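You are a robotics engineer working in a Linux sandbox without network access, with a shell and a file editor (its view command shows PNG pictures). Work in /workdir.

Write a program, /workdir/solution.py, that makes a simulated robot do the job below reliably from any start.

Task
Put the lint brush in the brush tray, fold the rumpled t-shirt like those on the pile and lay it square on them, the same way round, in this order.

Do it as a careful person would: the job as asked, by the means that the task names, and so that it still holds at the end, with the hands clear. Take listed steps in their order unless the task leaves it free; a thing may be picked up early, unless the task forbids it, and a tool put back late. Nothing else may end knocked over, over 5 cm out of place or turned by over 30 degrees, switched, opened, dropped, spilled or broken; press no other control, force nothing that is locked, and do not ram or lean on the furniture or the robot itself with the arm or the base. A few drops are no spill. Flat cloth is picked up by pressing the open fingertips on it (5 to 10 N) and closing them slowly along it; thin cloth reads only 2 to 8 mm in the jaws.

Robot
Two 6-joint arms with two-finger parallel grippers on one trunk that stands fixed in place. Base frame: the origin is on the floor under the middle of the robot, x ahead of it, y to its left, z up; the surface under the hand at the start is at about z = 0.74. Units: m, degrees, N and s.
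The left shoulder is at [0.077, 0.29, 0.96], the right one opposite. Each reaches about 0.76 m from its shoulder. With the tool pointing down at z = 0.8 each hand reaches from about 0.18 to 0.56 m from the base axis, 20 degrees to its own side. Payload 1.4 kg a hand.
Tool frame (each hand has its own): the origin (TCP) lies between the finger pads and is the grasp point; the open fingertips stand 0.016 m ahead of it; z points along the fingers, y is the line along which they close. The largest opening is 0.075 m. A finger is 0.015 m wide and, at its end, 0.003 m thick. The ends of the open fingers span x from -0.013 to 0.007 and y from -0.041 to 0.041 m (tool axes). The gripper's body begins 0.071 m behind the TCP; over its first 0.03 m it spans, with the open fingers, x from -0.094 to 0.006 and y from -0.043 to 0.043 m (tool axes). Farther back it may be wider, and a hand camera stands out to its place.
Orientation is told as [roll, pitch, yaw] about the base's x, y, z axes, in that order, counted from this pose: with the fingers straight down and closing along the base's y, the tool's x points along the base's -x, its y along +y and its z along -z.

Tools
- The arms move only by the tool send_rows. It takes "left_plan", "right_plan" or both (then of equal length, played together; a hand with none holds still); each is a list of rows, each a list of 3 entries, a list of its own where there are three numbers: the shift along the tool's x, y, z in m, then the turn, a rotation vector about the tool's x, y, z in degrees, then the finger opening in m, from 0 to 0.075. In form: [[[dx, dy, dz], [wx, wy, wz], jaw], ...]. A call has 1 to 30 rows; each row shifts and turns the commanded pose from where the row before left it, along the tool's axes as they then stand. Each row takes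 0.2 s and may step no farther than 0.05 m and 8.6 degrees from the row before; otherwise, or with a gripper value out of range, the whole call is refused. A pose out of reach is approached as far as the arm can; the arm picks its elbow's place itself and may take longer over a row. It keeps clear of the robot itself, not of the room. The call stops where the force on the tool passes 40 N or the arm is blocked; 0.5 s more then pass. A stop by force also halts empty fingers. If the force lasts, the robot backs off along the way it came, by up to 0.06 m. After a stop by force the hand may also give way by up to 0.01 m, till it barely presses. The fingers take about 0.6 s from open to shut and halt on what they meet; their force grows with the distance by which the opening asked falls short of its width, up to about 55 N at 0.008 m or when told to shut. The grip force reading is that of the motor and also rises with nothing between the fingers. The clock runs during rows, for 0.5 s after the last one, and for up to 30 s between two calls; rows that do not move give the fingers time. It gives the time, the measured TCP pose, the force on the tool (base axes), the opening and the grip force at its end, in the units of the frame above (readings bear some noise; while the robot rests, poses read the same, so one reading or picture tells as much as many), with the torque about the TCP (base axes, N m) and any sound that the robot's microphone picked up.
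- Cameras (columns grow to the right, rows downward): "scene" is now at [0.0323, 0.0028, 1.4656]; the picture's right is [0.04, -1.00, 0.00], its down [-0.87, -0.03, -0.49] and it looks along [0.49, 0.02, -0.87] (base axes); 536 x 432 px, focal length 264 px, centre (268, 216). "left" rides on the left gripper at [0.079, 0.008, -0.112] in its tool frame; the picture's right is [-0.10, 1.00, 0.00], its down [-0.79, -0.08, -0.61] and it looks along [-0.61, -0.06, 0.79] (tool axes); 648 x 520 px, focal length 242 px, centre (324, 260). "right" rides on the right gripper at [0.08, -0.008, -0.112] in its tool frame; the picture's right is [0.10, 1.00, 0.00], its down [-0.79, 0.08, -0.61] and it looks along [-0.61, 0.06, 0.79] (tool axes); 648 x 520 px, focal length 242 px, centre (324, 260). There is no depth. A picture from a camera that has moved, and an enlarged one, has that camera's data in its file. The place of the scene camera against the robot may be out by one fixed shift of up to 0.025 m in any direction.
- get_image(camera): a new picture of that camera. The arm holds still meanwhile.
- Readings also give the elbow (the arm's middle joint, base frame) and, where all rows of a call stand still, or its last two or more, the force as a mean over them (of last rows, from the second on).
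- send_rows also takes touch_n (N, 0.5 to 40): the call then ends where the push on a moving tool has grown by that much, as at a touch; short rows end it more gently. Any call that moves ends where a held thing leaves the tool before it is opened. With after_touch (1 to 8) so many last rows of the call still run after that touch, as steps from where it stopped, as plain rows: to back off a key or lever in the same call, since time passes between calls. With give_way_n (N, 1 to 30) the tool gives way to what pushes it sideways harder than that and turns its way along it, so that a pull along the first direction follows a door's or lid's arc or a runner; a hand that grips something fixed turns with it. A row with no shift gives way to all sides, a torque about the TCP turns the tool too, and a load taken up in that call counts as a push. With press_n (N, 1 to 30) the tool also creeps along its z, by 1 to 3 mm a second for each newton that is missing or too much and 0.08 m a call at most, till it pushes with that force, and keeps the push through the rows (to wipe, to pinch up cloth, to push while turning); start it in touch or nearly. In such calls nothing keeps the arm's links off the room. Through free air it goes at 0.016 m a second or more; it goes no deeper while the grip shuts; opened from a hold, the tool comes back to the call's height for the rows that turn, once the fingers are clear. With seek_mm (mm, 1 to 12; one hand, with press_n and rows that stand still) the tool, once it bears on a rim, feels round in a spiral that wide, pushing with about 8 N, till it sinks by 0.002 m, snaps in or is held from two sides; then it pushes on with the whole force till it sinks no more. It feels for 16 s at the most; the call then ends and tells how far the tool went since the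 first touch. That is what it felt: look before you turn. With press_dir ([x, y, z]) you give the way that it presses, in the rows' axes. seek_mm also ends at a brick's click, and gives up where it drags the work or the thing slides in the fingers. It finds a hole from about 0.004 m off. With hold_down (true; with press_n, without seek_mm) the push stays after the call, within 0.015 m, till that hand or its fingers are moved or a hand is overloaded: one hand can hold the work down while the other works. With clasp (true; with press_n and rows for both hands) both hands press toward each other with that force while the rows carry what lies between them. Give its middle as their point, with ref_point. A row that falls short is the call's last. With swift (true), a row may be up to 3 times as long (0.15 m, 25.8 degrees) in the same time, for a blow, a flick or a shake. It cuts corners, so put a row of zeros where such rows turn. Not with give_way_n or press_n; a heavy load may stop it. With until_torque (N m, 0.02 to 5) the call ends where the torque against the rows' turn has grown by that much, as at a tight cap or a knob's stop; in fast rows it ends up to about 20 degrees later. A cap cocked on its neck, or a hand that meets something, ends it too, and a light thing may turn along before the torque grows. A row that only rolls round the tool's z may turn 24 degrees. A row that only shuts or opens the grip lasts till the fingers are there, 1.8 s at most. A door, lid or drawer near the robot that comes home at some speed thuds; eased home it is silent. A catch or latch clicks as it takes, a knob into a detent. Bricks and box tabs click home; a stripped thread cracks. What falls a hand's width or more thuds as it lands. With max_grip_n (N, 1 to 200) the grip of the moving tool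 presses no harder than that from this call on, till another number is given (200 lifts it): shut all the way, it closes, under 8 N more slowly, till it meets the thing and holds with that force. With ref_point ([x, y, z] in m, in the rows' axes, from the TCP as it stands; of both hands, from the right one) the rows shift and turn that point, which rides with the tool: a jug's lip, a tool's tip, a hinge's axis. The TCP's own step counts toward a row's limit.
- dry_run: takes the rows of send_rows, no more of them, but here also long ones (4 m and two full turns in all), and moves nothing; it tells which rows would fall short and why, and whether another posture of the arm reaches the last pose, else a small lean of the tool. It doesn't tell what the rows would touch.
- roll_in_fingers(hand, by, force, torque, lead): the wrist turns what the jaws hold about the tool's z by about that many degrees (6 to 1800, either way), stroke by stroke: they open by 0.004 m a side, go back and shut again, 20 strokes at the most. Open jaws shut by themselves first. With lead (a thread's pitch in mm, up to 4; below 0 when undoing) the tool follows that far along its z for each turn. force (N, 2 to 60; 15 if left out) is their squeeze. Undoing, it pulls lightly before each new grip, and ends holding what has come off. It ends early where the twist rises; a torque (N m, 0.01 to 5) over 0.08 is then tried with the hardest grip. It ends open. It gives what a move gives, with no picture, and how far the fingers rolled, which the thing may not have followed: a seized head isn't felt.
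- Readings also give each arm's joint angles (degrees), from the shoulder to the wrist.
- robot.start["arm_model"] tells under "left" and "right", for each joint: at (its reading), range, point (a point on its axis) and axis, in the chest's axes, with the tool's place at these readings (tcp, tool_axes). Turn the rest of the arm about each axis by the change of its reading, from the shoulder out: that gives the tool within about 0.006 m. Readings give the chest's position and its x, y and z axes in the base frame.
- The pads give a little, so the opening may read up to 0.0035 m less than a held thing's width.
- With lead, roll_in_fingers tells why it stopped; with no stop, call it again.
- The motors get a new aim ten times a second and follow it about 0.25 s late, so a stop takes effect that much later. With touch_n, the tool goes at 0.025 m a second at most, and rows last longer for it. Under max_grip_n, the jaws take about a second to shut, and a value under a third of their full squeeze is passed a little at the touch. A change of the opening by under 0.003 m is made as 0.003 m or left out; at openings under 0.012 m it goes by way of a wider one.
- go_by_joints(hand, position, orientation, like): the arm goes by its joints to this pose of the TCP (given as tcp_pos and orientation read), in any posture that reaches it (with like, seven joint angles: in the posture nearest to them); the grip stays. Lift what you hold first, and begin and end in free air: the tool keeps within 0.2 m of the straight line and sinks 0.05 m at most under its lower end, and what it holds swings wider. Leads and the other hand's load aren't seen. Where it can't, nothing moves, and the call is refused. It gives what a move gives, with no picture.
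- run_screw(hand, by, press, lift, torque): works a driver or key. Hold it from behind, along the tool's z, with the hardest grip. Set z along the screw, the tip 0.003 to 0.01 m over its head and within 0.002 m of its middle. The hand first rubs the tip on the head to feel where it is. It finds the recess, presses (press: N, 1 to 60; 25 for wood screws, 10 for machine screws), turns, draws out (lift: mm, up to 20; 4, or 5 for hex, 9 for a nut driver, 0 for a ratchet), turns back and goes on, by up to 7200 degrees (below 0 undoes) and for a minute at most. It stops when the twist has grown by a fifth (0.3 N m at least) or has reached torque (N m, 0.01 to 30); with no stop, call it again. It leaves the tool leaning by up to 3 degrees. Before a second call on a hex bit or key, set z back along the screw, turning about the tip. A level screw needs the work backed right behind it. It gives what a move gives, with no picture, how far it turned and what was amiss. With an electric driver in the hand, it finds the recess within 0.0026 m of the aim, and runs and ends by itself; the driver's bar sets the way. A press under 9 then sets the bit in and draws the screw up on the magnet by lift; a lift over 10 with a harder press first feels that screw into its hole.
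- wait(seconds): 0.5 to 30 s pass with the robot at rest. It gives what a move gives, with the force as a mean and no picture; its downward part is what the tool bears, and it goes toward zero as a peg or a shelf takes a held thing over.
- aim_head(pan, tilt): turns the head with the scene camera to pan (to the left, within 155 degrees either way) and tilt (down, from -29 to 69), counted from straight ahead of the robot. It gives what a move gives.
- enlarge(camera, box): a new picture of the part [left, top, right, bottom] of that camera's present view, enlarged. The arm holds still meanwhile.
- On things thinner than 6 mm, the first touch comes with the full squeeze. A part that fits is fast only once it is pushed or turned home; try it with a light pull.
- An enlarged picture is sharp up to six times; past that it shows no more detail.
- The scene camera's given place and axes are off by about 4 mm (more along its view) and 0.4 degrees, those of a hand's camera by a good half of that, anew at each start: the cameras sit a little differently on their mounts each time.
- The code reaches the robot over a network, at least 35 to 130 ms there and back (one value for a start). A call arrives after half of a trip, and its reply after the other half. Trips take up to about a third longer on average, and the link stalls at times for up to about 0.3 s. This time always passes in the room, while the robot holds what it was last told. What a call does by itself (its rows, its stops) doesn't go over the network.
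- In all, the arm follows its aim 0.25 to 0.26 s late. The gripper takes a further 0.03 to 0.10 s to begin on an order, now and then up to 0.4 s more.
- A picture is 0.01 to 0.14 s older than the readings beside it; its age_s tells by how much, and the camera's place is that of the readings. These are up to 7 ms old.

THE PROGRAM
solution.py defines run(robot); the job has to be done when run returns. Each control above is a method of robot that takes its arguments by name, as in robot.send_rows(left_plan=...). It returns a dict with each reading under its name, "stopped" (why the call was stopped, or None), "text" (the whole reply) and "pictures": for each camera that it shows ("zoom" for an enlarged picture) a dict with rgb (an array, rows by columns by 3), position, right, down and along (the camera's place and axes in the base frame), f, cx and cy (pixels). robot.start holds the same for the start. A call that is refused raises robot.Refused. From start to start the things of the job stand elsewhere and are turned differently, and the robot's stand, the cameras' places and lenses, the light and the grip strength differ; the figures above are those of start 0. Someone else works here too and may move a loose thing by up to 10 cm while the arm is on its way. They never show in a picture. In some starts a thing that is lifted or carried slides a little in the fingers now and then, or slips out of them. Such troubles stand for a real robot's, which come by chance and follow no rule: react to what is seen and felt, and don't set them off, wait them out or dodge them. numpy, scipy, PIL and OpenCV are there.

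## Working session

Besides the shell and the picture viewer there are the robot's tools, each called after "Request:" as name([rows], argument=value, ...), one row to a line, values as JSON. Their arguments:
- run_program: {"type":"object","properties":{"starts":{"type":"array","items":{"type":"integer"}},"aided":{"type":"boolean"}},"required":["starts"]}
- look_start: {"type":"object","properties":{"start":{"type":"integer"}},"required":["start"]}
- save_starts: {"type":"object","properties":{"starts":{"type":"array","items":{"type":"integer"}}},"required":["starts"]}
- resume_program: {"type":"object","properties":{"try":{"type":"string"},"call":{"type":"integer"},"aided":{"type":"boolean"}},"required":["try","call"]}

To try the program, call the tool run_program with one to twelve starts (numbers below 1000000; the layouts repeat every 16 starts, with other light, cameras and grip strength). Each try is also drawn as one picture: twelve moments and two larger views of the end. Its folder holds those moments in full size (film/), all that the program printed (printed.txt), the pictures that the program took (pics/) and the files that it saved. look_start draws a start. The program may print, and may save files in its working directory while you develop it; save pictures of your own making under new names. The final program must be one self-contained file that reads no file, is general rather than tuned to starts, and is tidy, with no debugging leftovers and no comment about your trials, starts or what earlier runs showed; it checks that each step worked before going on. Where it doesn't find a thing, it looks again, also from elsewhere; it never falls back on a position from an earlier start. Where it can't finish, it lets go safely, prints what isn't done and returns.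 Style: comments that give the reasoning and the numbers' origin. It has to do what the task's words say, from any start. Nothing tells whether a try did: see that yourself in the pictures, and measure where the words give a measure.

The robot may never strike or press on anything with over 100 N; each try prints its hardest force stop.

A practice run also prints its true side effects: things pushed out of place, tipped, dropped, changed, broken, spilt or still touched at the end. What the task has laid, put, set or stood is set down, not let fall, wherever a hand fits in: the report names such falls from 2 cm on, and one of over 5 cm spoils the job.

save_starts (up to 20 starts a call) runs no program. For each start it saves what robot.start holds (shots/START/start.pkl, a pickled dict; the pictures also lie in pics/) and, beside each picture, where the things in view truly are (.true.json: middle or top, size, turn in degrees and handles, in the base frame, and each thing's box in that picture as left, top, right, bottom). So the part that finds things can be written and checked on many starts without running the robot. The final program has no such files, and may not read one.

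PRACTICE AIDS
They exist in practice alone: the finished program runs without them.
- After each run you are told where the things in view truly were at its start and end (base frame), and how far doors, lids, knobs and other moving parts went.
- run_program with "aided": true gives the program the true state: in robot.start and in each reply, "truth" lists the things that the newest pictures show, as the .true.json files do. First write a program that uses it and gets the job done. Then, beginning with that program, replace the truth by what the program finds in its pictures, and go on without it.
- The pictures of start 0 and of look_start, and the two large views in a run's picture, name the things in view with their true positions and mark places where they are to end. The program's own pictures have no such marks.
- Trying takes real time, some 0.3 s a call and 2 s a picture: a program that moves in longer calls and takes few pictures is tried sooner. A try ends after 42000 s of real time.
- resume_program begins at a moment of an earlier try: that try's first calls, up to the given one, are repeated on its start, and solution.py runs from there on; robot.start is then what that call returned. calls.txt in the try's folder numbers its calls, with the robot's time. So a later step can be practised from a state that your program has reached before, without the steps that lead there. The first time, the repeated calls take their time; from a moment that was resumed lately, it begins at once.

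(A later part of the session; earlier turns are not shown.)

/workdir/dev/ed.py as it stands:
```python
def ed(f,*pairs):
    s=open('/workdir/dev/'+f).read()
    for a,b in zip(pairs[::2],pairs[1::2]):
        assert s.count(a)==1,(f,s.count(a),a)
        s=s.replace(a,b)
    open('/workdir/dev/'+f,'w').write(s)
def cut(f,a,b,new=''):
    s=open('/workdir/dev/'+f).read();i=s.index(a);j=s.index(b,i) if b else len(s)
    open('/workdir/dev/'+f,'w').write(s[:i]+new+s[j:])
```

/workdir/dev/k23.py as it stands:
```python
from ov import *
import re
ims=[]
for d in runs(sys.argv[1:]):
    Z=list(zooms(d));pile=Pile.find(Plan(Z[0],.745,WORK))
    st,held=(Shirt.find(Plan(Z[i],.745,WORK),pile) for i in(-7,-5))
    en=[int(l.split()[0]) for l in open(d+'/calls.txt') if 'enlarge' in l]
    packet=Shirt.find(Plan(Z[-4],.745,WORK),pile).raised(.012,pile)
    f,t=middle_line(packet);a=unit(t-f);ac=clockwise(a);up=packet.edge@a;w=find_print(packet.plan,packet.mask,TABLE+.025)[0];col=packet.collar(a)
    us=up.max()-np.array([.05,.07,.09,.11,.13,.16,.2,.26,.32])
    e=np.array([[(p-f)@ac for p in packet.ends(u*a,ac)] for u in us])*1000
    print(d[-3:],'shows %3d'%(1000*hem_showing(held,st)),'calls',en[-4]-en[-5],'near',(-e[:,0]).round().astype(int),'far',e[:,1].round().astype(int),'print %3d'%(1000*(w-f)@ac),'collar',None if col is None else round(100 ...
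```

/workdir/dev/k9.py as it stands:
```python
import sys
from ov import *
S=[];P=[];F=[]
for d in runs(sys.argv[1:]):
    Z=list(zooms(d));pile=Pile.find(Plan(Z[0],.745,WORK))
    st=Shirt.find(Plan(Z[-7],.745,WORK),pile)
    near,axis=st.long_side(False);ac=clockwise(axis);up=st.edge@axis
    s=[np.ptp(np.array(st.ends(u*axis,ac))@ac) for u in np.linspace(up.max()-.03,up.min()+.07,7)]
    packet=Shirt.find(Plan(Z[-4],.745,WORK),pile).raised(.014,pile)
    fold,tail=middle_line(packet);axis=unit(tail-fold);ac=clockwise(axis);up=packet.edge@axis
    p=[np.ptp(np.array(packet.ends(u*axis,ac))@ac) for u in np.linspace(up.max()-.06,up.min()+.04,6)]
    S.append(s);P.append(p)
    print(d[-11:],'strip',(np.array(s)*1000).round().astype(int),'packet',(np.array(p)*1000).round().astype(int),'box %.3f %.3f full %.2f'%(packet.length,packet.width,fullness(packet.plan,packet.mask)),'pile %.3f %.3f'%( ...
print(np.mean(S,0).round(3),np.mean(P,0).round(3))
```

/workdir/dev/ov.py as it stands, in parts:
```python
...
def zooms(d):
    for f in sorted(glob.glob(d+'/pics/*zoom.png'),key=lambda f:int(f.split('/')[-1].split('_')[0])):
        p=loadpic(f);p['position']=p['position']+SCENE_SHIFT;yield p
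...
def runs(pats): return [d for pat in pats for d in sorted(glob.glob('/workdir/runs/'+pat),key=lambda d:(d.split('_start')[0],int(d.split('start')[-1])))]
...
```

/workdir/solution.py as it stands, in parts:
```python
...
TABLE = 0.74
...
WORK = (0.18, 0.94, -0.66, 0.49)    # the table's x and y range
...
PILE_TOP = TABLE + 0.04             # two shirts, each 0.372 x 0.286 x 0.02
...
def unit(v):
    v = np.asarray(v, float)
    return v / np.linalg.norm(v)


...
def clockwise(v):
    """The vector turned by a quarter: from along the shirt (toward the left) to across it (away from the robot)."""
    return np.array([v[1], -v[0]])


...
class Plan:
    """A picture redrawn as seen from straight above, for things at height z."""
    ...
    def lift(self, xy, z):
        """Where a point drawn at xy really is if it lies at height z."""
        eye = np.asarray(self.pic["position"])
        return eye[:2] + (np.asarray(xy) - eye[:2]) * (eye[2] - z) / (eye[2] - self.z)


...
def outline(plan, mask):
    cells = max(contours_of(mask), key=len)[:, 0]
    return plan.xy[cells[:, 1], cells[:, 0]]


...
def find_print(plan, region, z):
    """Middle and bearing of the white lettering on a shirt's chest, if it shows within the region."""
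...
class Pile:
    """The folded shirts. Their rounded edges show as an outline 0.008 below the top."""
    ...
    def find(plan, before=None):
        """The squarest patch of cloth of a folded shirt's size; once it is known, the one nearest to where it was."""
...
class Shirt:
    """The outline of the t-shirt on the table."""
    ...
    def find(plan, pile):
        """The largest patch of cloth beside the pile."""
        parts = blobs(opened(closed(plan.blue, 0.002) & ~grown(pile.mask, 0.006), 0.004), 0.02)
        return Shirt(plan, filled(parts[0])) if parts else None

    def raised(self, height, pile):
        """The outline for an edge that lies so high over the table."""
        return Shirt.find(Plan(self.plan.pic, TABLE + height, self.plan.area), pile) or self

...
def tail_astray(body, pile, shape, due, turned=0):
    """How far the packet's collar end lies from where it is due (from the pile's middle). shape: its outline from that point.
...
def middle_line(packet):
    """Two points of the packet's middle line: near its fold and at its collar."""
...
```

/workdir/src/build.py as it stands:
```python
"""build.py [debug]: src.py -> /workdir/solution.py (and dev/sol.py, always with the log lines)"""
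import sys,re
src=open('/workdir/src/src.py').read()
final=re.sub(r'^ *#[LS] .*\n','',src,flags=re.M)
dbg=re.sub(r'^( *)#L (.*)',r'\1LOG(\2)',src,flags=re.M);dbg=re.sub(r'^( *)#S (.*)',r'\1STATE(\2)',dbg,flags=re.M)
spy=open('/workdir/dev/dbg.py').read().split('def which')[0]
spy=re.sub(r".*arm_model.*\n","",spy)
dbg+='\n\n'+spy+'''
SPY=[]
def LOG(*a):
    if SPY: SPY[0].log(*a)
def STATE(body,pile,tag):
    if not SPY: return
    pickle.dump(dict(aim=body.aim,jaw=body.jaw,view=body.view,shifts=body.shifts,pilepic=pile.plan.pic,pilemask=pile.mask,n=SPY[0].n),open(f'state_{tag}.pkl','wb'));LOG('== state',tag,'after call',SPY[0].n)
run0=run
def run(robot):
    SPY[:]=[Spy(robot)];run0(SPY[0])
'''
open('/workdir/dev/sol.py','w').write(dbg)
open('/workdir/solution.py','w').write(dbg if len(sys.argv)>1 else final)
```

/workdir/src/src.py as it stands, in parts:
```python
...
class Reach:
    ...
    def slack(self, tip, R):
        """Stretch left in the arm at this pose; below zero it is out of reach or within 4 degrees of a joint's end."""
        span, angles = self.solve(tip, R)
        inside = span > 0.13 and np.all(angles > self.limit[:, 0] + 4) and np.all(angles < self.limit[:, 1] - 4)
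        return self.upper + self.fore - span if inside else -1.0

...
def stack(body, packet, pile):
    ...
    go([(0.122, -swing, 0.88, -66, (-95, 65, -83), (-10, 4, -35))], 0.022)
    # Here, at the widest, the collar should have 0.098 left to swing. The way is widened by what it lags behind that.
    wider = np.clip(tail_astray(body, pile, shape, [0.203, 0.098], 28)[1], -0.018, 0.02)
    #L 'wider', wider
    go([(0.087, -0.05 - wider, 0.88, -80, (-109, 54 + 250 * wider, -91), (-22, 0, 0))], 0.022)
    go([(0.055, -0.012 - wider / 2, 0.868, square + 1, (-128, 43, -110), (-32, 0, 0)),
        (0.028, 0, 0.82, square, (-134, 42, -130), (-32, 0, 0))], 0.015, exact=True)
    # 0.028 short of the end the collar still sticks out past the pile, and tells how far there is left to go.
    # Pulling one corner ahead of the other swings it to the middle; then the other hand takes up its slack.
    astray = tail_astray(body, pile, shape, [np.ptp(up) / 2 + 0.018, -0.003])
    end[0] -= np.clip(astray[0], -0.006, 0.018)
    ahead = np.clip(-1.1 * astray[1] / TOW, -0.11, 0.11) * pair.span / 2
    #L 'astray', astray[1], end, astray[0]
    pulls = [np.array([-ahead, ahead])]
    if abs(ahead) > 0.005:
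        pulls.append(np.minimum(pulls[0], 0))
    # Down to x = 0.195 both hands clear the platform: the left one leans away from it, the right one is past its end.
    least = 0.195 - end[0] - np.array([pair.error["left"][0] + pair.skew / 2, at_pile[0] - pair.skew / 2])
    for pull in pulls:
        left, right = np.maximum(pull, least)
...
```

```bash
cd /workdir; sed -n 1120,1362p solution.py
```

```text
    def dodged(self, ways):
        """The stops still ahead, with the left hand leaned away from what it met: the right upper arm or the platform."""
        body = self.body
        here, points = body.aim["left"][0], np.array([p for p, _, _ in ways["left"]])
        ahead = int(np.argmin(np.linalg.norm(points - here, axis=1)))
        ahead += ahead + 1 < len(points) and (here - points[ahead]) @ (points[ahead + 1] - points[ahead]) > 0
        ways = {h: [(*body.aim[h], None)] + way[ahead:] for h, way in ways.items()}
        turn = tilt(7 if "other arm" in body.now["text"] else -5, body.reach["left"].toward(here))
        return dict(ways, left=[(p + at(0.005 * X, 0), turn @ R, None) for p, R, _ in ways["left"]])


# ---------------------------------------------------------------- folding

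def spread(body, shirt, pile):
    """First lay of the rumpled shirt, which lies with its hem toward the robot: by its left shoulder and the hem below that."""
    # The rumpled shoulder stands some 0.025 high. The fold meets it 0.19 from the sleeve's tip.
    shirt = shirt.raised(0.025, pile)
    tip = shirt.edge[np.argmax(shirt.edge @ [0.6, 1])]
    shoulder = shirt.ends(tip - 0.19 * Y, X)[1] - 0.012 * X
    for attempt in range(3):
        spot = shoulder + body.offset() - 0.015 * attempt * X
        body.hover({"right": (spot, attitude(125), 0.055)}, TABLE + 0.06)
        body.pinch({"right": spot}, 4)
        if 0.001 < body.width("right") < 0.025:
            break
    else:
        raise Trouble("the fingers got no cloth")
    # Drawing the shoulder to the right makes room for the left hand.
    body.must({"right": [(at(shoulder + 0.02 * X, 0.83), None, None), (np.array([0.6, -0.13, 0.87]), attitude(100), None)]})
    shirt = body.search("the t-shirt", lambda plan: Shirt.find(plan, pile), hands=())
    corner = shirt.edge[np.argmax(shirt.edge @ [-1, 1])]
    # At this hem the hand's camera comes down past the platform's edge, and a wrist 6 degrees off shifts it by 0.015.
    take(body, shirt.plan, pile, {"left": Grip(shirt.ends(corner - 0.06 * Y, X)[0], X, 50, 0.008, 0.05, dip=3, clear=0.022)})
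    body.must({"left": (np.array([0.38, 0.3, 0.95]), attitude(15), None),
               "right": (np.array([0.56, -0.14, 0.97]), attitude(10), None)})
    Line(body, 0.55, right_yaw=10, left=0.412).lay(0.58)


def turn_over(body, shirt, pile):
    """Take the spread shirt along its far fold and lay it anew: that fold becomes the near one."""
    # A packet 0.286 wide has its folds 0.107 inside the seams. The cloth bends some 0.03 from the jaws' middle at
    # the hem; at the shoulder the grip is a gripper's half width outside the collar.
    far = FarSide(shirt)
    shoulder = far.shoulder(0.083)
    hem = shirt.ends(far.corner - 0.072 * far.across, far.axis)[1]
    turned = bearing(far.across)
    # The hem's two layers may lie 0.02 apart, so that grip is deep, and it must read thick enough for both.
    grips = {"left": Grip(hem, -far.axis, min(turned, 0) - 14, 0.033, 0.07, dip=4, sweep=0.013, least=0.0029),
             "right": Grip(shoulder, far.axis, turned + 15, 0.009, 0.046)}
    take(body, shirt.plan, pile, grips)
    line = Line(body, min(np.linalg.norm(hem - shoulder) - 0.06, 0.6), right_yaw=50, left=0.406)
    line.move([(0.53, 0.93, 0.01, 0)])
    line.lay(0.64)


def fold_far(body, shirt, pile):
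    """Fold the far side in: the left hand takes the hem's corner, the right one the top of the sleeve."""
    edge, far = shirt.edge, FarSide(shirt)
    near, along = shirt.long_side(False, (0.06, 0.05))
    collar = shirt.collar(-along)
    if collar is None:
        raise Trouble("the collar is not to be seen")
    # The fold runs from 0.136 beside the collar's middle to the hem. The strip is to be 0.01 narrower than
    # the pile, as it spreads by that much when it is doubled.
    neck = (collar - near) @ clockwise(along)
    point = collar + (np.clip(neck + 0.136, 0.266, 0.274) - neck) * clockwise(along)
    axis = unit(near + ((far.corner - near) @ along) * along + 0.275 * clockwise(along) - point)
    across = clockwise(axis)
    corner = edge[np.argmax(edge @ (across + axis))]
    top = walk(edge, int(np.argmax(edge @ (across - 0.5 * axis))), int(np.argmax(edge @ -axis)))
    top = top[np.linalg.norm(top - top[0], axis=1) > 0.025]
    sleeve = top[np.argmin(np.abs((top - point) @ across - 0.178))]
    turned = min(bearing(far.across), 3)
    grips = {"left": Grip(corner - 0.008 * across, heading(turned - 108), turned - 18, 0.008, 0.045),
             "right": Grip(sleeve, heading(turned + 120), turned + 30, 0.008, 0.044)}
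    take(body, shirt.plan, pile, grips)
    spots = {h: g.spot(body.aim[h][1])[0] + g.sweep for h, g in grips.items()}
    # The shoulder, with its seam, bends in a wider curve that uses up 0.032 of the flap and bulges by 0.018 while held.
    flap = {h: (grips[h].xy - point) @ across - used for h, used in zip(HANDS, (0, 0.032))}
    bulge = {"left": 0, "right": 0.018}

    def place(h, part, z, more=0.0):
        """part: 1 at the grip, 0 over the fold, -1 at the mirrored grip. The sleeve drifts toward the hem, off the collar."""
        xy = spots[h] + ((part - 1) * flap[h] - more) * across + (part - 1) * 0.009 * (h == "right") * axis
        xy[1] = min(xy[1], LEFTMOST - 0.03)
        return at(xy, TABLE + z), tilt(24 - 4 * part, 0) @ attitude(grips[h].yaw * max(part, -0.4)), None

    # A flat arc leaves the flap slack, so the body isn't dragged. It stops 0.03 short; a look tells the rest, since
    # the fold moves half as far as the hands.
    short = 0.03
    body.must({h: [place(h, 0.55, 0.02 + 0.42 * f), place(h, 0, 0.015 + 0.7 * f), place(h, -0.5, 0.02 + 0.35 * f),
                   place(h, -1, 0.04, -short)] for h, f in flap.items()}, step=0.025)
    check_hold(body)
    held = body.search("the t-shirt", lambda plan: Shirt.find(plan, pile), hands=())
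    fold, direction = held.side(np.linspace(0.0, 0.26, 20), True)
    wide = {h: (fold + direction * ((g.xy - fold) @ axis) - point) @ across for h, g in grips.items()}
    # A flap that lags at the hem lies loose, and spreads more when the strip is doubled: it is drawn in farther.
    wide["right"] += (wide["left"] - short / 2) / 3
    more = {h: np.clip(2 * (wide[h] - bulge[h]), 0.0, 0.05) - short for h in HANDS}
    body.must({h: [place(h, -1, 0.03, more[h] - 0.004), place(h, -1, 0.012, more[h])] for h in HANDS}, step=0.015)
    body.release({h: -0.015 * across for h in HANDS}, at_wall="left")
    body.park()


def far_edge(plan, y):
    """The cloth's farthest point at that y. The arms hide the rest while they hold the shoulders."""
    return np.array([plan.xy[opened(plan.blue, 0.004) & (np.abs(plan.xy[..., 1] - y) < 0.012), 0].max(), y])


def hem_showing(held, strip):
    """How far the hem's near corner shows beside the chest that is held over it, told from the print in the chest's middle."""
    near, axis = strip.long_side(False)
    collar, words = strip.collar(-axis), find_print(held.plan, held.mask, TABLE + 0.03)
    if collar is None or not words:
        return 0.0
    # Where both halves lie flush, the edge is 0.129 from the print, and a little more with a wide near shoulder.
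    flush = 0.129 + ((collar - near) @ clockwise(axis) - 0.135) / 2
    rel = held.edge - words[0]
    return -(rel[(rel @ axis > 0) & (rel @ axis < 0.11)] @ clockwise(axis)).min() - flush


def fold_collar(body, shirt, pile):
    """Draw the strip to the right by its shoulders, up over the pile, then carry them back and over onto the hem.

    The drawing brings the hem to where both hands reach it, and leaves the fold next to the pile.
    """
    (near, axis), (far, _) = shirt.long_side(False), shirt.long_side(True)
    hem = shirt.ends((near + far) / 2, axis)[1]
    pair = Pair(body, shirt, pile, axis, deep=0.017, thick=0.012, least=0.002, gathered=0.002)
    pair.skew += 0.01               # the left grip, on the thinner corner, gives that much more cloth
    start, turned = pair.middle, bearing(axis) - 90
    # From the grips the collar's tips stand out by so much, and the hem by so much. With the tips the packet
    # is to be 0.38 long, and the fold's curve takes 0.025: that tells how far past the hem the hands must end.
    tips, length = start @ axis - (shirt.edge @ axis).min() + 0.01, (hem - start) @ axis - 0.01
    past_hem = 2 * (0.38 - tips) - length + 0.025

    def go(stops, step, exact=False):
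        """stops: y, height over the table, how far the end is turned over, and each hand's yaw, lean and its bearing."""
        along = heading(turned + 90)
        pair.move([(start + (y - start[1]) * along, TABLE + z, turned, *rest) for y, z, *rest in stops], step, exact)

    # The left hand reaches to y = -0.4 and the right one to 0.2. Lifting the end by 0.2 shortens the strip by 0.066.
    turn = max(0.204 - past_hem - length + 0.066, -0.4)
    drawn = hem[1] - (turn + length - 0.066)
    end = hem[1] - drawn + past_hem
    go([(start[1] - 0.03, 0.11, 30, (-55, 52, -95), (58, 5, 20)),
        (turn, 0.2, 50, (-55, 68, -80), (58, 10, 0))], 0.03, exact=True)
    # The drawn strip drifts sideways. The way back follows that, as far as the platform lets the left hand.
    moved = far_edge(body.look(), 0) - far_edge(shirt.plan, drawn)
    near_x = (start + (end - start[1]) * axis)[0] - pair.span / 2 + body.offset()[0]
    drift = max(np.clip(moved @ heading(turned), -0.04, 0.02) - 0.006, NEAREST + 0.01 - near_x)
    near_x += drift
    start, turned = start + (turn - start[1]) * axis, turned - np.degrees(drift / (end - turn))
    # The left hand lies low till it is out from under the right arm. Then each hand turns about its corner, as the
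    # corner does when it is laid over, and the error that the left arm had at full stretch fades.
    go([(turn + 0.1, 0.165, 90, (-50, 63, -78), (58, 5, 0)),
        (turn + 0.21, 0.115, 135, (-25, 47, -68), (55, 5, 20))], 0.03)
    pair.error["left"] = (pair.error["left"] + at(body.offset(), 0)) / 2
    go([(-0.07, 0.1, 150, (35, 28, -60), (45, 8, 30))], 0.03, exact=True)
    pair.error["left"] = at(body.offset(), 0)

    def lay_over(via):
        lean = np.interp(near_x, [0.24, 0.28], [0, 16])
        go([via, (end - 0.07, 0.1, 160, (78 - lean, lean + 2, -45), (-50, 25, 45))], 0.03)
        go([(end - 0.003, 0.04, 180, (82 - lean, lean, -45), (-55, 30, 50))], 0.02, exact=True)

    lay_over((0.0, 0.1, 160, (52, 22, -50), (5, 12, 35)))
    # If the hem shows by more than 0.01, the chest is lifted off it and laid that much nearer.
    held = body.search("the t-shirt", lambda plan: Shirt.find(plan, pile), hands=())
    nearer = min(hem_showing(held, shirt), 0.03, near_x - NEAREST - 0.01)
    if nearer > 0.01:
        go([(end - 0.07, 0.14, 160, (62, 18, -45), (-50, 25, 45))], 0.03)
        start, near_x = start - nearer * heading(turned), near_x - nearer
        lay_over((end - 0.11, 0.17, 160, (58, 20, -48), (-35, 22, 42)))
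    body.nudge({h: -0.024 * UP for h in HANDS}, 0.013)
    body.release({"left": 0.024 * heading(turned + 150), "right": 0.028 * heading(turned + 35)})
    body.park()


def fold_shirt(body):
    """Each round looks at the shirt and takes the step that its shape calls for, so no step builds on one that failed."""
    pile = body.search("the pile", Pile.find)

    def find(plan):
        here = Pile.find(plan, pile) or pile    # while the shirt touches it, the pile has no outline of its own
        shirt = Shirt.find(plan, here)
        return shirt and (shirt, here)

    step, turns, troubles, face_up = None, 0, 0, True
    for _ in range(13):
        shirt, pile = body.search("the t-shirt", find)
        if step is fold_collar:
            packet = shirt.raised(0.012, pile)      # its rounded edges show at half its thickness
            if packet.is_packet():
                return packet, pile
        # The print may be hidden by the folded side, so the lays are counted too.
        face_up = face_up or shirt.shows_print()
        if step in (fold_far, fold_collar) and shirt.is_strip():
            step = fold_collar
        elif not shirt.is_spread():
            step = spread
        elif turns and not face_up and (shirt.is_smooth() or turns > 3 and step is turn_over):
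            step = fold_far
        else:
            step = turn_over
        try:
            step(body, shirt, pile)
        except Trouble as trouble:
            troubles += 1
            if troubles > 3:
                raise
            print(f"Trying again: {trouble}.")
            body.give_up_hold(pile)
        else:
            turns += step is turn_over
            face_up ^= step in (spread, turn_over)
    raise Trouble("the t-shirt doesn't come to lie flat")


# ---------------------------------------------------------------- stacking

def error_at_pile(body, plan, pile):
    """What the right hand has to add to the scene camera's places at the pile's near right corner, where it will let go."""
    spot = pile.middle - [pile.length / 2 - 0.04, pile.width / 2 - 0.025] + body.offset()
    body.must({"right": [(at(spot + 0.03 * X, 0.92), attitude(-32), OPEN), (at(spot, PILE_TOP + 0.05), None, None)]}, step=0.03)
    scene = Plan(plan.pic, Pile.RIM, (0.1, *WORK[1:]))
    shift, misfit = sight(scene, body.glance("right", spot, Pile.RIM), body.offset(), nearest=0.158)
    body.must({"right": [(at(spot + 0.03 * X, 0.88), None, None), (at(spot + 0.08 * X, 0.94), None, None)]})
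    return at(shift if misfit < POOR_FIT else body.offset(), 0)


def tail_astray(body, pile, shape, due, turned=0):
    """How far the packet's collar end lies from where it is due (from the pile's middle). shape: its outline from that point.

    Cloth on cloth shows no edge. So the outline is fitted to cover what sticks out past the pile, and no bare table.
    """
    x, y = pile.middle
    pic = body.look((x - 0.066, x + 0.434, y - 0.22, y + 0.5)).pic
    # While the packet is still turned, its raised part covers the right half of the pile.
    plan = Plan(pic, PILE_TOP + 0.003, (x + 0.054, x + 0.274, y - (0.01 if turned else 0.22), y + 0.28))
    x, y = plan.xy[..., 0] - x, plan.xy[..., 1] - y
    free = plan.seen & ((x > 0.134) | (x > 0.074) & (y < -0.09))    # not hidden by the arms
```

```bash
cd /workdir/dev; ls ../runs/082_start101/film; tail -8 ../runs/082_start101/calls.txt | cut -c1-200; ls ../runs/082_start101/pics | tail -12; grep -n "^PILE_TOP\|RIM =\|^TABLE\|^TOW" ../solution.py
cat > k24.py <<'E'
from ov import *
class B:
    def __init__(s,p): s.p=p
    def look(s,area): return Plan(s.p,TABLE+.005,area)
R=[]
for d in runs(sys.argv[1:]):
    Z=list(zooms(d));pile=Pile.find(Plan(Z[0],.745,WORK))
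    pl=Plan(Z[-4],.745,WORK);pile=Pile.find(pl,pile) or pile
    packet=Shirt.find(pl,pile).raised(.012,pile)
    fold,tail=middle_line(packet);axis=unit(tail-fold)
    shape=(packet.edge-tail)@np.c_[axis,-clockwise(axis)];shape[:,0]-=shape[:,0].max()
    L=np.ptp(packet.edge@axis)
    b=tail_astray(B(Z[-2]),pile,shape,[L/2+.018,-.003])
    now=Pile.find(Plan(Z[-1],.745,WORK),pile)
    e=now.plan.lift(outline(now.plan,now.mask),PILE_TOP+.012)-pile.middle
    w=find_print(now.plan,now.mask,PILE_TOP+.025)
    up=(packet.edge-fold)@axis
    tp=find_print(packet.plan,packet.mask,TABLE+.025)[0]-fold-(up.min()+up.max())/2*axis
    off=w[0]-tp@np.c_[axis,-clockwise(axis)]-pile.middle
    r=[b[0],e[:,0].max()-pile.length/2,e[e[:,1]<-.09,0].min()+pile.length/2,off[0],off[1],L-pile.length,packet.width-pile.width,pile.middle[0],e[:,1].max()-pile.width/2,-e[:,1].min()-pile.width/2];R.append(r)
    print(d[-12:],'astray %3d top %3d bottom %3d offx %3d offy %3d dL %3d dW %3d pilex %3d left %3d right %3d'%tuple(np.round(np.array(r)*1000)))
R=np.array(R);print((R.mean(0)*1000).round(1),(R.std(0)*1000).round(1));print(np.corrcoef(R.T)[:4].round(2))
A=np.c_[np.clip(R[:,0],-.006,.018),R[:,5],np.ones(len(R))]
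for k in(1,2,3):
    c=np.linalg.lstsq(A,R[:,k],rcond=None)[0];print(k,c.round(4),(R[:,k]-A@c).std().round(4))
E
python3 k24.py '080*' '082*'
```

```text
00_0s.png
01_14s.png
02_41s.png
03_64s.png
04_81s.png
05_105s.png
06_135s.png
07_159s.png
08_194s.png
09_231s.png
10_294s.png
11_344s.png
195 332.6 s send_rows
196 333.7 s send_rows
197 334.4 s send_rows
198 335.4 s send_rows
199 337.7 s send_rows
200 340.3 s send_rows
201 343.5 s send_rows
202 343.5 s enlarge
194_right.json
194_right.png
197_left.json
197_left.png
208_right.json
208_right.png
220_zoom.json
220_zoom.png
226_zoom.json
226_zoom.png
236_zoom.json
236_zoom.png
22:TABLE = 0.74
37:TRAY_RIM = 0.024
38:PILE_TOP = TABLE + 0.04             # two shirts, each 0.372 x 0.286 x 0.02
39:TOW = 0.33                          # from grips in a folded shirt's fold to its collar
345:    RIM = PILE_TOP - 0.008
/080_start84 astray   8 top  -1 bottom   5 offx  -9 offy   3 dL  12 dW  23 pilex 365 left  23 right  12
/080_start85 astray   4 top   2 bottom  -4 offx  -5 offy   3 dL  16 dW  -3 pilex 372 left   6 right   0
/080_start86 astray   8 top   8 bottom   1 offx  -5 offy   3 dL  15 dW  36 pilex 378 left  12 right  15
/080_start87 astray   0 top   7 bottom  -4 offx  -2 offy  -4 dL  18 dW   1 pilex 357 left   6 right   6
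/080_start88 astray   4 top   5 bottom  -6 offx  -6 offy   2 dL  27 dW  10 pilex 369 left  11 right   6
/080_start89 astray   4 top   8 bottom   5 offx   2 offy  -3 dL  12 dW  19 pilex 369 left  10 right  15
/082_start90 astray   4 top   1 bottom  -4 offx  -3 offy -10 dL  18 dW  14 pilex 362 left   6 right   6
/082_start91 astray  -8 top  20 bottom  -9 offx   9 offy  -1 dL  36 dW  17 pilex 363 left   8 right  19
/082_start92 astray   8 top   8 bottom   1 offx   5 offy   6 dL  13 dW   7 pilex 372 left  12 right   2
/082_start93 astray   8 top   4 bottom   5 offx   0 offy  -1 dL   6 dW  13 pilex 368 left   6 right  12
/082_start94 astray   8 top   2 bottom   3 offx  -4 offy   5 dL   8 dW   8 pilex 369 left  19 right   8
/082_start95 astray  -4 top  16 bottom   0 offx   1 offy   2 dL  28 dW   9 pilex 364 left   8 right   9
/082_start96 astray   8 top  -3 bottom -12 offx  -5 offy   5 dL  17 dW   3 pilex 371 left  12 right   9
/082_start97 astray   0 top  15 bottom  -4 offx   0 offy   4 dL  24 dW   5 pilex 368 left   7 right   3
/082_start98 astray   4 top  10 bottom  -3 offx  -5 offy  -1 dL  20 dW   2 pilex 360 left   6 right  15
/082_start99 astray   8 top  -1 bottom   2 offx  -4 offy   2 dL   5 dW  27 pilex 374 left  20 right  18
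082_start100 astray   8 top  -1 bottom   3 offx  -6 offy   7 dL  10 dW  24 pilex 369 left   8 right  17
082_start101 astray  -4 top  22 bottom  -4 offx   5 offy   6 dL  28 dW  19 pilex 373 left  15 right  12
[  3.8   6.8  -1.5  -1.8   1.5  17.4  13.  367.9  10.9  10.4] [ 4.9  7.3  4.9  4.6  4.   8.3 10.   5.1  5.1  5.4]
[[ 1.   -0.84  0.5  -0.64  0.19 -0.87  0.18  0.41  0.36 -0.03]
 [-0.84  1.   -0.25  0.75  0.03  0.74 -0.03 -0.13 -0.28  0.07]
 [ 0.5  -0.25  1.   -0.19  0.08 -0.7   0.46  0.2   0.35  0.24]
 [-0.64  0.75 -0.19  1.   -0.06  0.46 -0.04 -0.04 -0.25  0.06]]
1 [-1.2619  0.0446  0.011 ] 0.0039
2 [-0.4761 -0.6455  0.0116] 0.0033
3 [-0.8359 -0.1478  0.004 ] 0.0035
```

```bash
cd /workdir/dev; (python3 k9.py '080*' '082*' > /tmp/k9.txt &  python3 k23.py '080*' '082*' > /tmp/k23.txt; wait); cat /tmp/k9.txt /tmp/k23.txt; grep -n "def is_strip" -A 16 ../solution.py
```

```text
080_start84 strip [233 259 277 279 285 285 277] packet [281 293 298 300 300 296] box 0.363 0.303 full 0.92 pile 0.353 0.281
080_start85 strip [229 249 273 277 273 269 259] packet [258 268 268 278 280 284] box 0.376 0.285 full 0.91 pile 0.363 0.289
080_start86 strip [251 291 285 288 281 275 269] packet [281 298 316 302 300 300] box 0.369 0.320 full 0.88 pile 0.356 0.285
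080_start87 strip [243 263 273 271 276 271 259] packet [255 273 278 280 278 284] box 0.376 0.286 full 0.91 pile 0.359 0.285
080_start88 strip [265 277 283 281 279 273 255] packet [252 281 281 281 279 287] box 0.380 0.288 full 0.90 pile 0.354 0.279
080_start89 strip [233 253 285 293 293 295 293] packet [284 300 298 304 306 304] box 0.374 0.308 full 0.92 pile 0.365 0.290
082_start90 strip [273 281 271 279 277 273 261] packet [267 290 296 288 280 281] box 0.371 0.296 full 0.91 pile 0.355 0.283
082_start91 strip [272 278 278 272 264 258 250] packet [238 260 300 296 288 278] box 0.382 0.304 full 0.88 pile 0.359 0.287
082_start92 strip [267 275 277 275 270 267 255] packet [258 284 282 286 286 286] box 0.369 0.290 full 0.92 pile 0.356 0.283
082_start93 strip [253 271 283 289 284 281 269] packet [266 279 289 294 295 295] box 0.363 0.297 full 0.92 pile 0.359 0.285
082_start94 strip [241 265 275 273 269 267 257] packet [255 279 283 287 285 285] box 0.366 0.287 full 0.92 pile 0.358 0.283
082_start95 strip [237 255 275 277 279 274 263] packet [261 269 273 283 284 288] box 0.378 0.289 full 0.91 pile 0.352 0.281
082_start96 strip [245 263 278 281 279 277 265] packet [259 267 275 283 285 287] box 0.368 0.288 full 0.90 pile 0.358 0.287
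082_start97 strip [241 269 277 279 273 275 271] packet [262 272 271 279 281 281] box 0.376 0.283 full 0.92 pile 0.352 0.279
082_start98 strip [261 267 273 280 273 267 251] packet [268 281 279 279 276 289] box 0.374 0.288 full 0.92 pile 0.359 0.287
082_start99 strip [273 285 285 287 285 287 271] packet [273 302 304 303 301 310] box 0.362 0.313 full 0.91 pile 0.359 0.287
82_start100 strip [275 281 281 281 275 277 269] packet [272 297 302 304 300 298] box 0.367 0.307 full 0.90 pile 0.357 0.283
82_start101 strip [259 265 279 283 281 282 275] packet [284 305 299 288 287 285] box 0.382 0.306 full 0.91 pile 0.362 0.289
[0.253 0.269 0.278 0.28  0.278 0.275 0.265] [0.265 0.283 0.288 0.29  0.288 0.29 ]
t84 shows   5 calls 4 near [141 144 147 154 155 157 155 151 144] far [139 142 143 139 140 140 146 153 153] print  -3 collar 2
t85 shows -13 calls 4 near [126 130 134 134 133 134 133 137 140] far [125 132 134 136 133 136 141 144 144] print -13 collar -1
t86 shows  -4 calls 4 near [144 144 145 147 148 150 147 144 146] far [136 141 145 150 154 164 163 157 153] print  -4 collar 2
t87 shows   0 calls 4 near [120 128 133 135 136 138 135 135 138] far [127 132 134 137 140 141 145 142 144] print  -2 collar -1
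t88 shows   0 calls 4 near [121 124 135 140 140 139 139 139 138] far [128 131 138 141 144 144 144 143 145] print -13 collar -3
t89 shows   9 calls 4 near [136 136 152 153 153 154 154 151 149] far [152 153 149 147 145 142 149 155 156] print  -7 collar -7
t90 shows   8 calls 4 near [125 136 139 140 143 142 140 139 139] far [135 140 143 148 151 151 149 140 147] print   0 collar -3
t91 shows -18 calls 4 near [113 118 123 126 130 132 136 140 142] far [121 124 129 132 139 169 160 153 148] print -10 collar -5
t92 shows  14 calls 9 near [130 127 141 140 134 138 140 140 141] far [124 131 141 143 146 145 144 145 147] print   0 collar -3
t93 shows   2 calls 4 near [130 135 139 140 141 143 144 143 145] far [132 136 137 140 143 147 150 150 150] print  -2 collar 0
t94 shows   9 calls 4 near [127 128 140 145 145 144 145 142 139] far [128 129 131 131 134 137 142 145 146] print  -2 collar 0
t95 shows  -9 calls 4 near [126 131 134 137 136 135 136 141 140] far [130 133 134 134 133 138 142 145 148] print  -5 collar -1
t96 shows  23 calls 8 near [124 129 131 131 134 137 138 141 140] far [131 132 128 134 137 140 143 146 145] print   1 collar -2
t97 shows -15 calls 4 near [125 128 131 132 131 133 135 138 137] far [135 135 138 141 140 139 142 143 144] print  -7 collar -4
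t98 shows  -7 calls 4 near [129 125 123 132 128 129 131 136 140] far [142 143 146 149 151 152 147 143 144] print -27 collar -9
t99 shows  23 calls 9 near [128 144 145 148 148 150 151 151 151] far [146 143 151 154 153 154 154 155 159] print  -6 collar -4
100 shows  13 calls 8 near [115 130 142 143 144 144 144 146 147] far [147 150 153 155 158 160 160 156 151] print -24 collar -13
101 shows -28 calls 4 near [143 145 149 153 153 150 147 143 139] far [136 144 144 148 154 152 148 142 145] print -25 collar 2
435:    def is_strip(self):
436-        return self.is_spread() and 0.23 < self.width < 0.33 and fullness(self.plan, self.mask) > 0.8
437-
438-    def is_packet(self):
439-        """It has about the size of the shirts on the pile, with the chest on top."""
440-        return 0.31 < self.length < 0.43 and 0.24 < self.width < 0.36 and self.shows_print()
441-
442-    def is_smooth(self):
443-        """It lies as a good lay leaves it: near side folded in beside the collar, far sleeve out, the back free of creases."""
444-        far = FarSide(self)
445-        near, axis = self.long_side(False, (0.06, 0.05))
446-        across, collar = clockwise(axis), self.collar(-axis)
447-        light = np.log(self.plan.light)
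448-        creases = cv2.GaussianBlur(light, (0, 0), 1.5) - cv2.GaussianBlur(light, (0, 0), 5)
449-        back = ~grown(~self.mask, 0.025) & ((self.plan.xy - near) @ across > 0.15) & (self.plan.xy[..., 1] > 0.1)
450-        # A hem that was gripped too deep lands pleated, which blunts its far corner.
451-        outer, inner = (self.ends(far.point - inside * far.across, far.axis)[1] for inside in (0.02, 0.12))
```

```bash
cd /workdir/dev; python3 ov.py '080_start8[46]' '082_start9[19]' '082_start10?'
```

```text
(no output)
```

View /workdir/view/a.png

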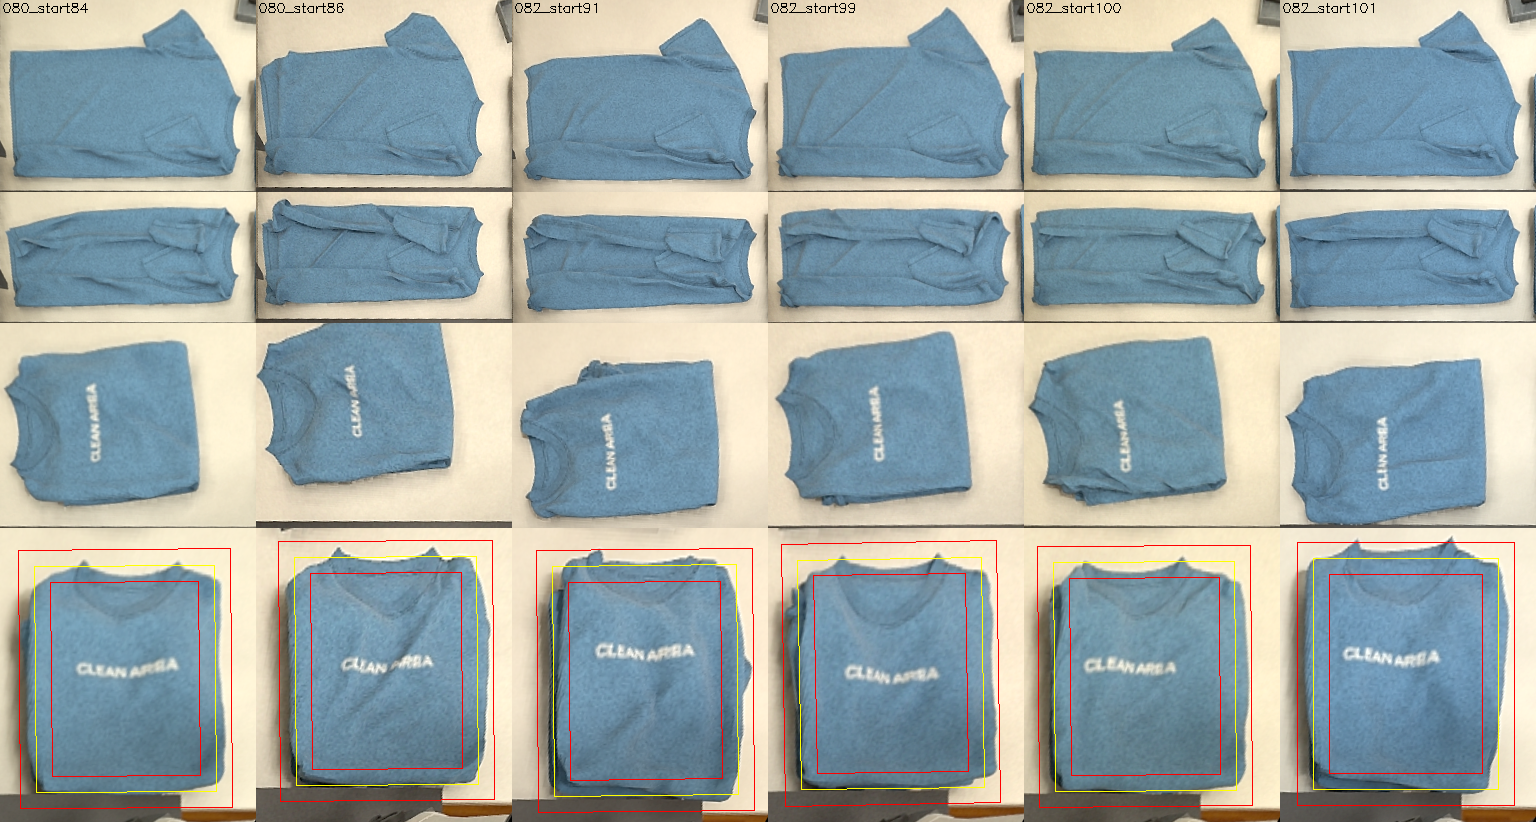

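```bash
cd /workdir/dev; grep -n "^class Pair" -A 48 ../solution.py
cat > /tmp/e.py <<'E'
from ed import *
f='../src/src.py'
ed(f,"""    # The fold runs from 0.136 beside the collar's middle to the hem. The strip is to be 0.01 narrower than
    # the pile, as it spreads by that much when it is doubled.
""","""    # The fold runs from 0.133 beside the collar's middle to the hem. The strip is to be 0.02 narrower than
    # the pile: it bulges by 0.01 between its ends, and spreads by as much again when it is doubled.
""")
ed(f,"np.clip(neck + 0.136, 0.266, 0.274)","np.clip(neck + 0.133, 0.264, 0.27)")
ed(f,"+ 0.275 * clockwise(along) - point)","+ 0.266 * clockwise(along) - point)")
ed(f,"@ across - 0.178))]","@ across - 0.181))]")
ed(f,"""    # Pulling one corner ahead of the other swings it to the middle; then the other hand takes up its slack.
    astray = tail_astray(body, pile, shape, [np.ptp(up) / 2 + 0.018, -0.003])
""","""    # The way is only ever lengthened: a collar that seems to be ahead may just mean a packet measured too long.
    astray = tail_astray(body, pile, shape, [np.ptp(up) / 2 + 0.018, -0.003])
""")
ed(f,"""np.clip(astray[0], -0.006, 0.018)
""","""np.clip(astray[0], 0, 0.018)
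    # Pulling one corner ahead of the other swings the collar to the middle; then the other hand takes up its slack.
""")
E
PYTHONPATH=. python3 /tmp/e.py && python3 /workdir/src/build.py && cd /workdir && diff src/final_082.py solution.py; python3 -m py_compile solution.py && echo ok; rm -rf __pycache__
```

```text
1067:class Pair:
1068-    """Both hands on the corners at the right end of the folded cloth: the left hand on the near one, the right on the far one.
1069-
1070-    thick: the far corner's height. gathered: by how much the pinches draw the cloth between the hands together.
1071-    """
1072-
1073-    def __init__(self, body, shirt, pile, axis, deep, thick, least, gathered):
1074-        across = clockwise(axis)
1075-        turned, grips = bearing(across), {}
1076-        for h, angle, height in (("left", 35, 0.005), ("right", 148, thick)):
1077-            inward = heading(turned + angle)
1078-            rim = shirt.edge[np.abs((shirt.edge - shirt.long_side(h == "right")[0]) @ across) < 0.04]
1079-            corner = shirt.plan.lift(rim[rim @ inward < (rim @ inward).min() + 0.003].mean(0), TABLE + height) + 0.005 * axis
1080-            # The outer finger needs room beside the pile, and there the left hand must lean to stay under the right arm.
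1081-            corner[1] = max(corner[1], pile.edge[:, 1].max() + 0.036)
1082-            lean = 20 if h == "left" and corner[1] < -0.17 else -30
1083-            grips[h] = Grip(corner, inward, turned + angle - 90, deep, 2 * deep + 0.016,
1084-                            dip=4, sweep=0.008, least=least, lean=lean)
1085-        # The corners are too close for two upright hands: the left one takes its own first and lies back.
1086-        take(body, shirt.plan, pile, {"left": grips["left"]}, corners=True)
1087-        body.must({"left": (None, attitude(-55, 48, -105), None)})
1088-        take(body, shirt.plan, pile, {"right": grips["right"]}, corners=True)
1089-        left, right = (body.touch[h][:2] - grips[h].shift for h in HANDS)
1090-        self.body, self.middle = body, (left + right) / 2
1091-        self.span, self.skew = (right - left) @ across - gathered, (left - right) @ axis
1092-        # error: what each hand has to add to the scene camera's places; the pressed right arm also gives by 0.012.
1093-        # lead: what it has to add against its lag.
1094-        self.error = {"left": at(grips["left"].shift, 0),
1095-                      "right": at(grips["right"].shift + (gathered + 0.012) * heading(turned + 20), 0)}
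1096-        self.lead = {h: np.zeros(3) for h in HANDS}
1097-
1098-    def move(self, stops, step, exact=False):
1099-        """stops: middle, height, bearing from the left hand to the right, how far the end is turned over, both attitudes."""
1100-        body, ways = self.body, {h: [] for h in HANDS}
1101-        for xy, z, turn, over, *attitudes in stops:
1102-            ahead = at(heading(over)[0] * heading(turn - 90), heading(over)[1])
1103-            half = (at(self.span * heading(turn), 0) + self.skew * ahead) / 2
1104-            for h, side, angles in zip(HANDS, (-1, 1), attitudes):
1105-                ways[h].append((at(xy, z) + side * half + self.error[h] + self.lead[h], attitude(*angles), None))
1106-        for attempt in range(4):
1107-            if body.go(ways, step=step):
1108-                break
1109-            if body.now["stopped"] or attempt == 3:
1110-                raise Trouble(body.now["stopped"] or "the arms are in each other's way")
1111-            ways = self.dodged(ways)
1112-        check_hold(body)
1113-        if exact:
1114-            # The taut cloth may hold the hands short of the span; that part of their lag is left alone.
1115-            goals = {h: ways[h][-1][0] - self.lead[h] for h in HANDS}
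1183,1184c1183,1184
<     # The fold runs from 0.136 beside the collar's middle to the hem. The strip is to be 0.01 narrower than
<     # the pile, as it spreads by that much when it is doubled.
---
>     # The fold runs from 0.133 beside the collar's middle to the hem. The strip is to be 0.02 narrower than
>     # the pile: it bulges by 0.01 between its ends, and spreads by as much again when it is doubled.
1186,1187c1186,1187
<     point = collar + (np.clip(neck + 0.136, 0.266, 0.274) - neck) * clockwise(along)
<     axis = unit(near + ((far.corner - near) @ along) * along + 0.275 * clockwise(along) - point)
---
>     point = collar + (np.clip(neck + 0.133, 0.264, 0.27) - neck) * clockwise(along)
>     axis = unit(near + ((far.corner - near) @ along) * along + 0.266 * clockwise(along) - point)
1192c1192
<     sleeve = top[np.argmin(np.abs((top - point) @ across - 0.178))]
---
>     sleeve = top[np.argmin(np.abs((top - point) @ across - 0.181))]
1426c1426
<     # Pulling one corner ahead of the other swings it to the middle; then the other hand takes up its slack.
---
>     # The way is only ever lengthened: a collar that seems to be ahead may just mean a packet measured too long.
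1428c1428,1429
<     end[0] -= np.clip(astray[0], -0.006, 0.018)
---
>     end[0] -= np.clip(astray[0], 0, 0.018)
>     # Pulling one corner ahead of the other swings the collar to the middle; then the other hand takes up its slack.
ok
```

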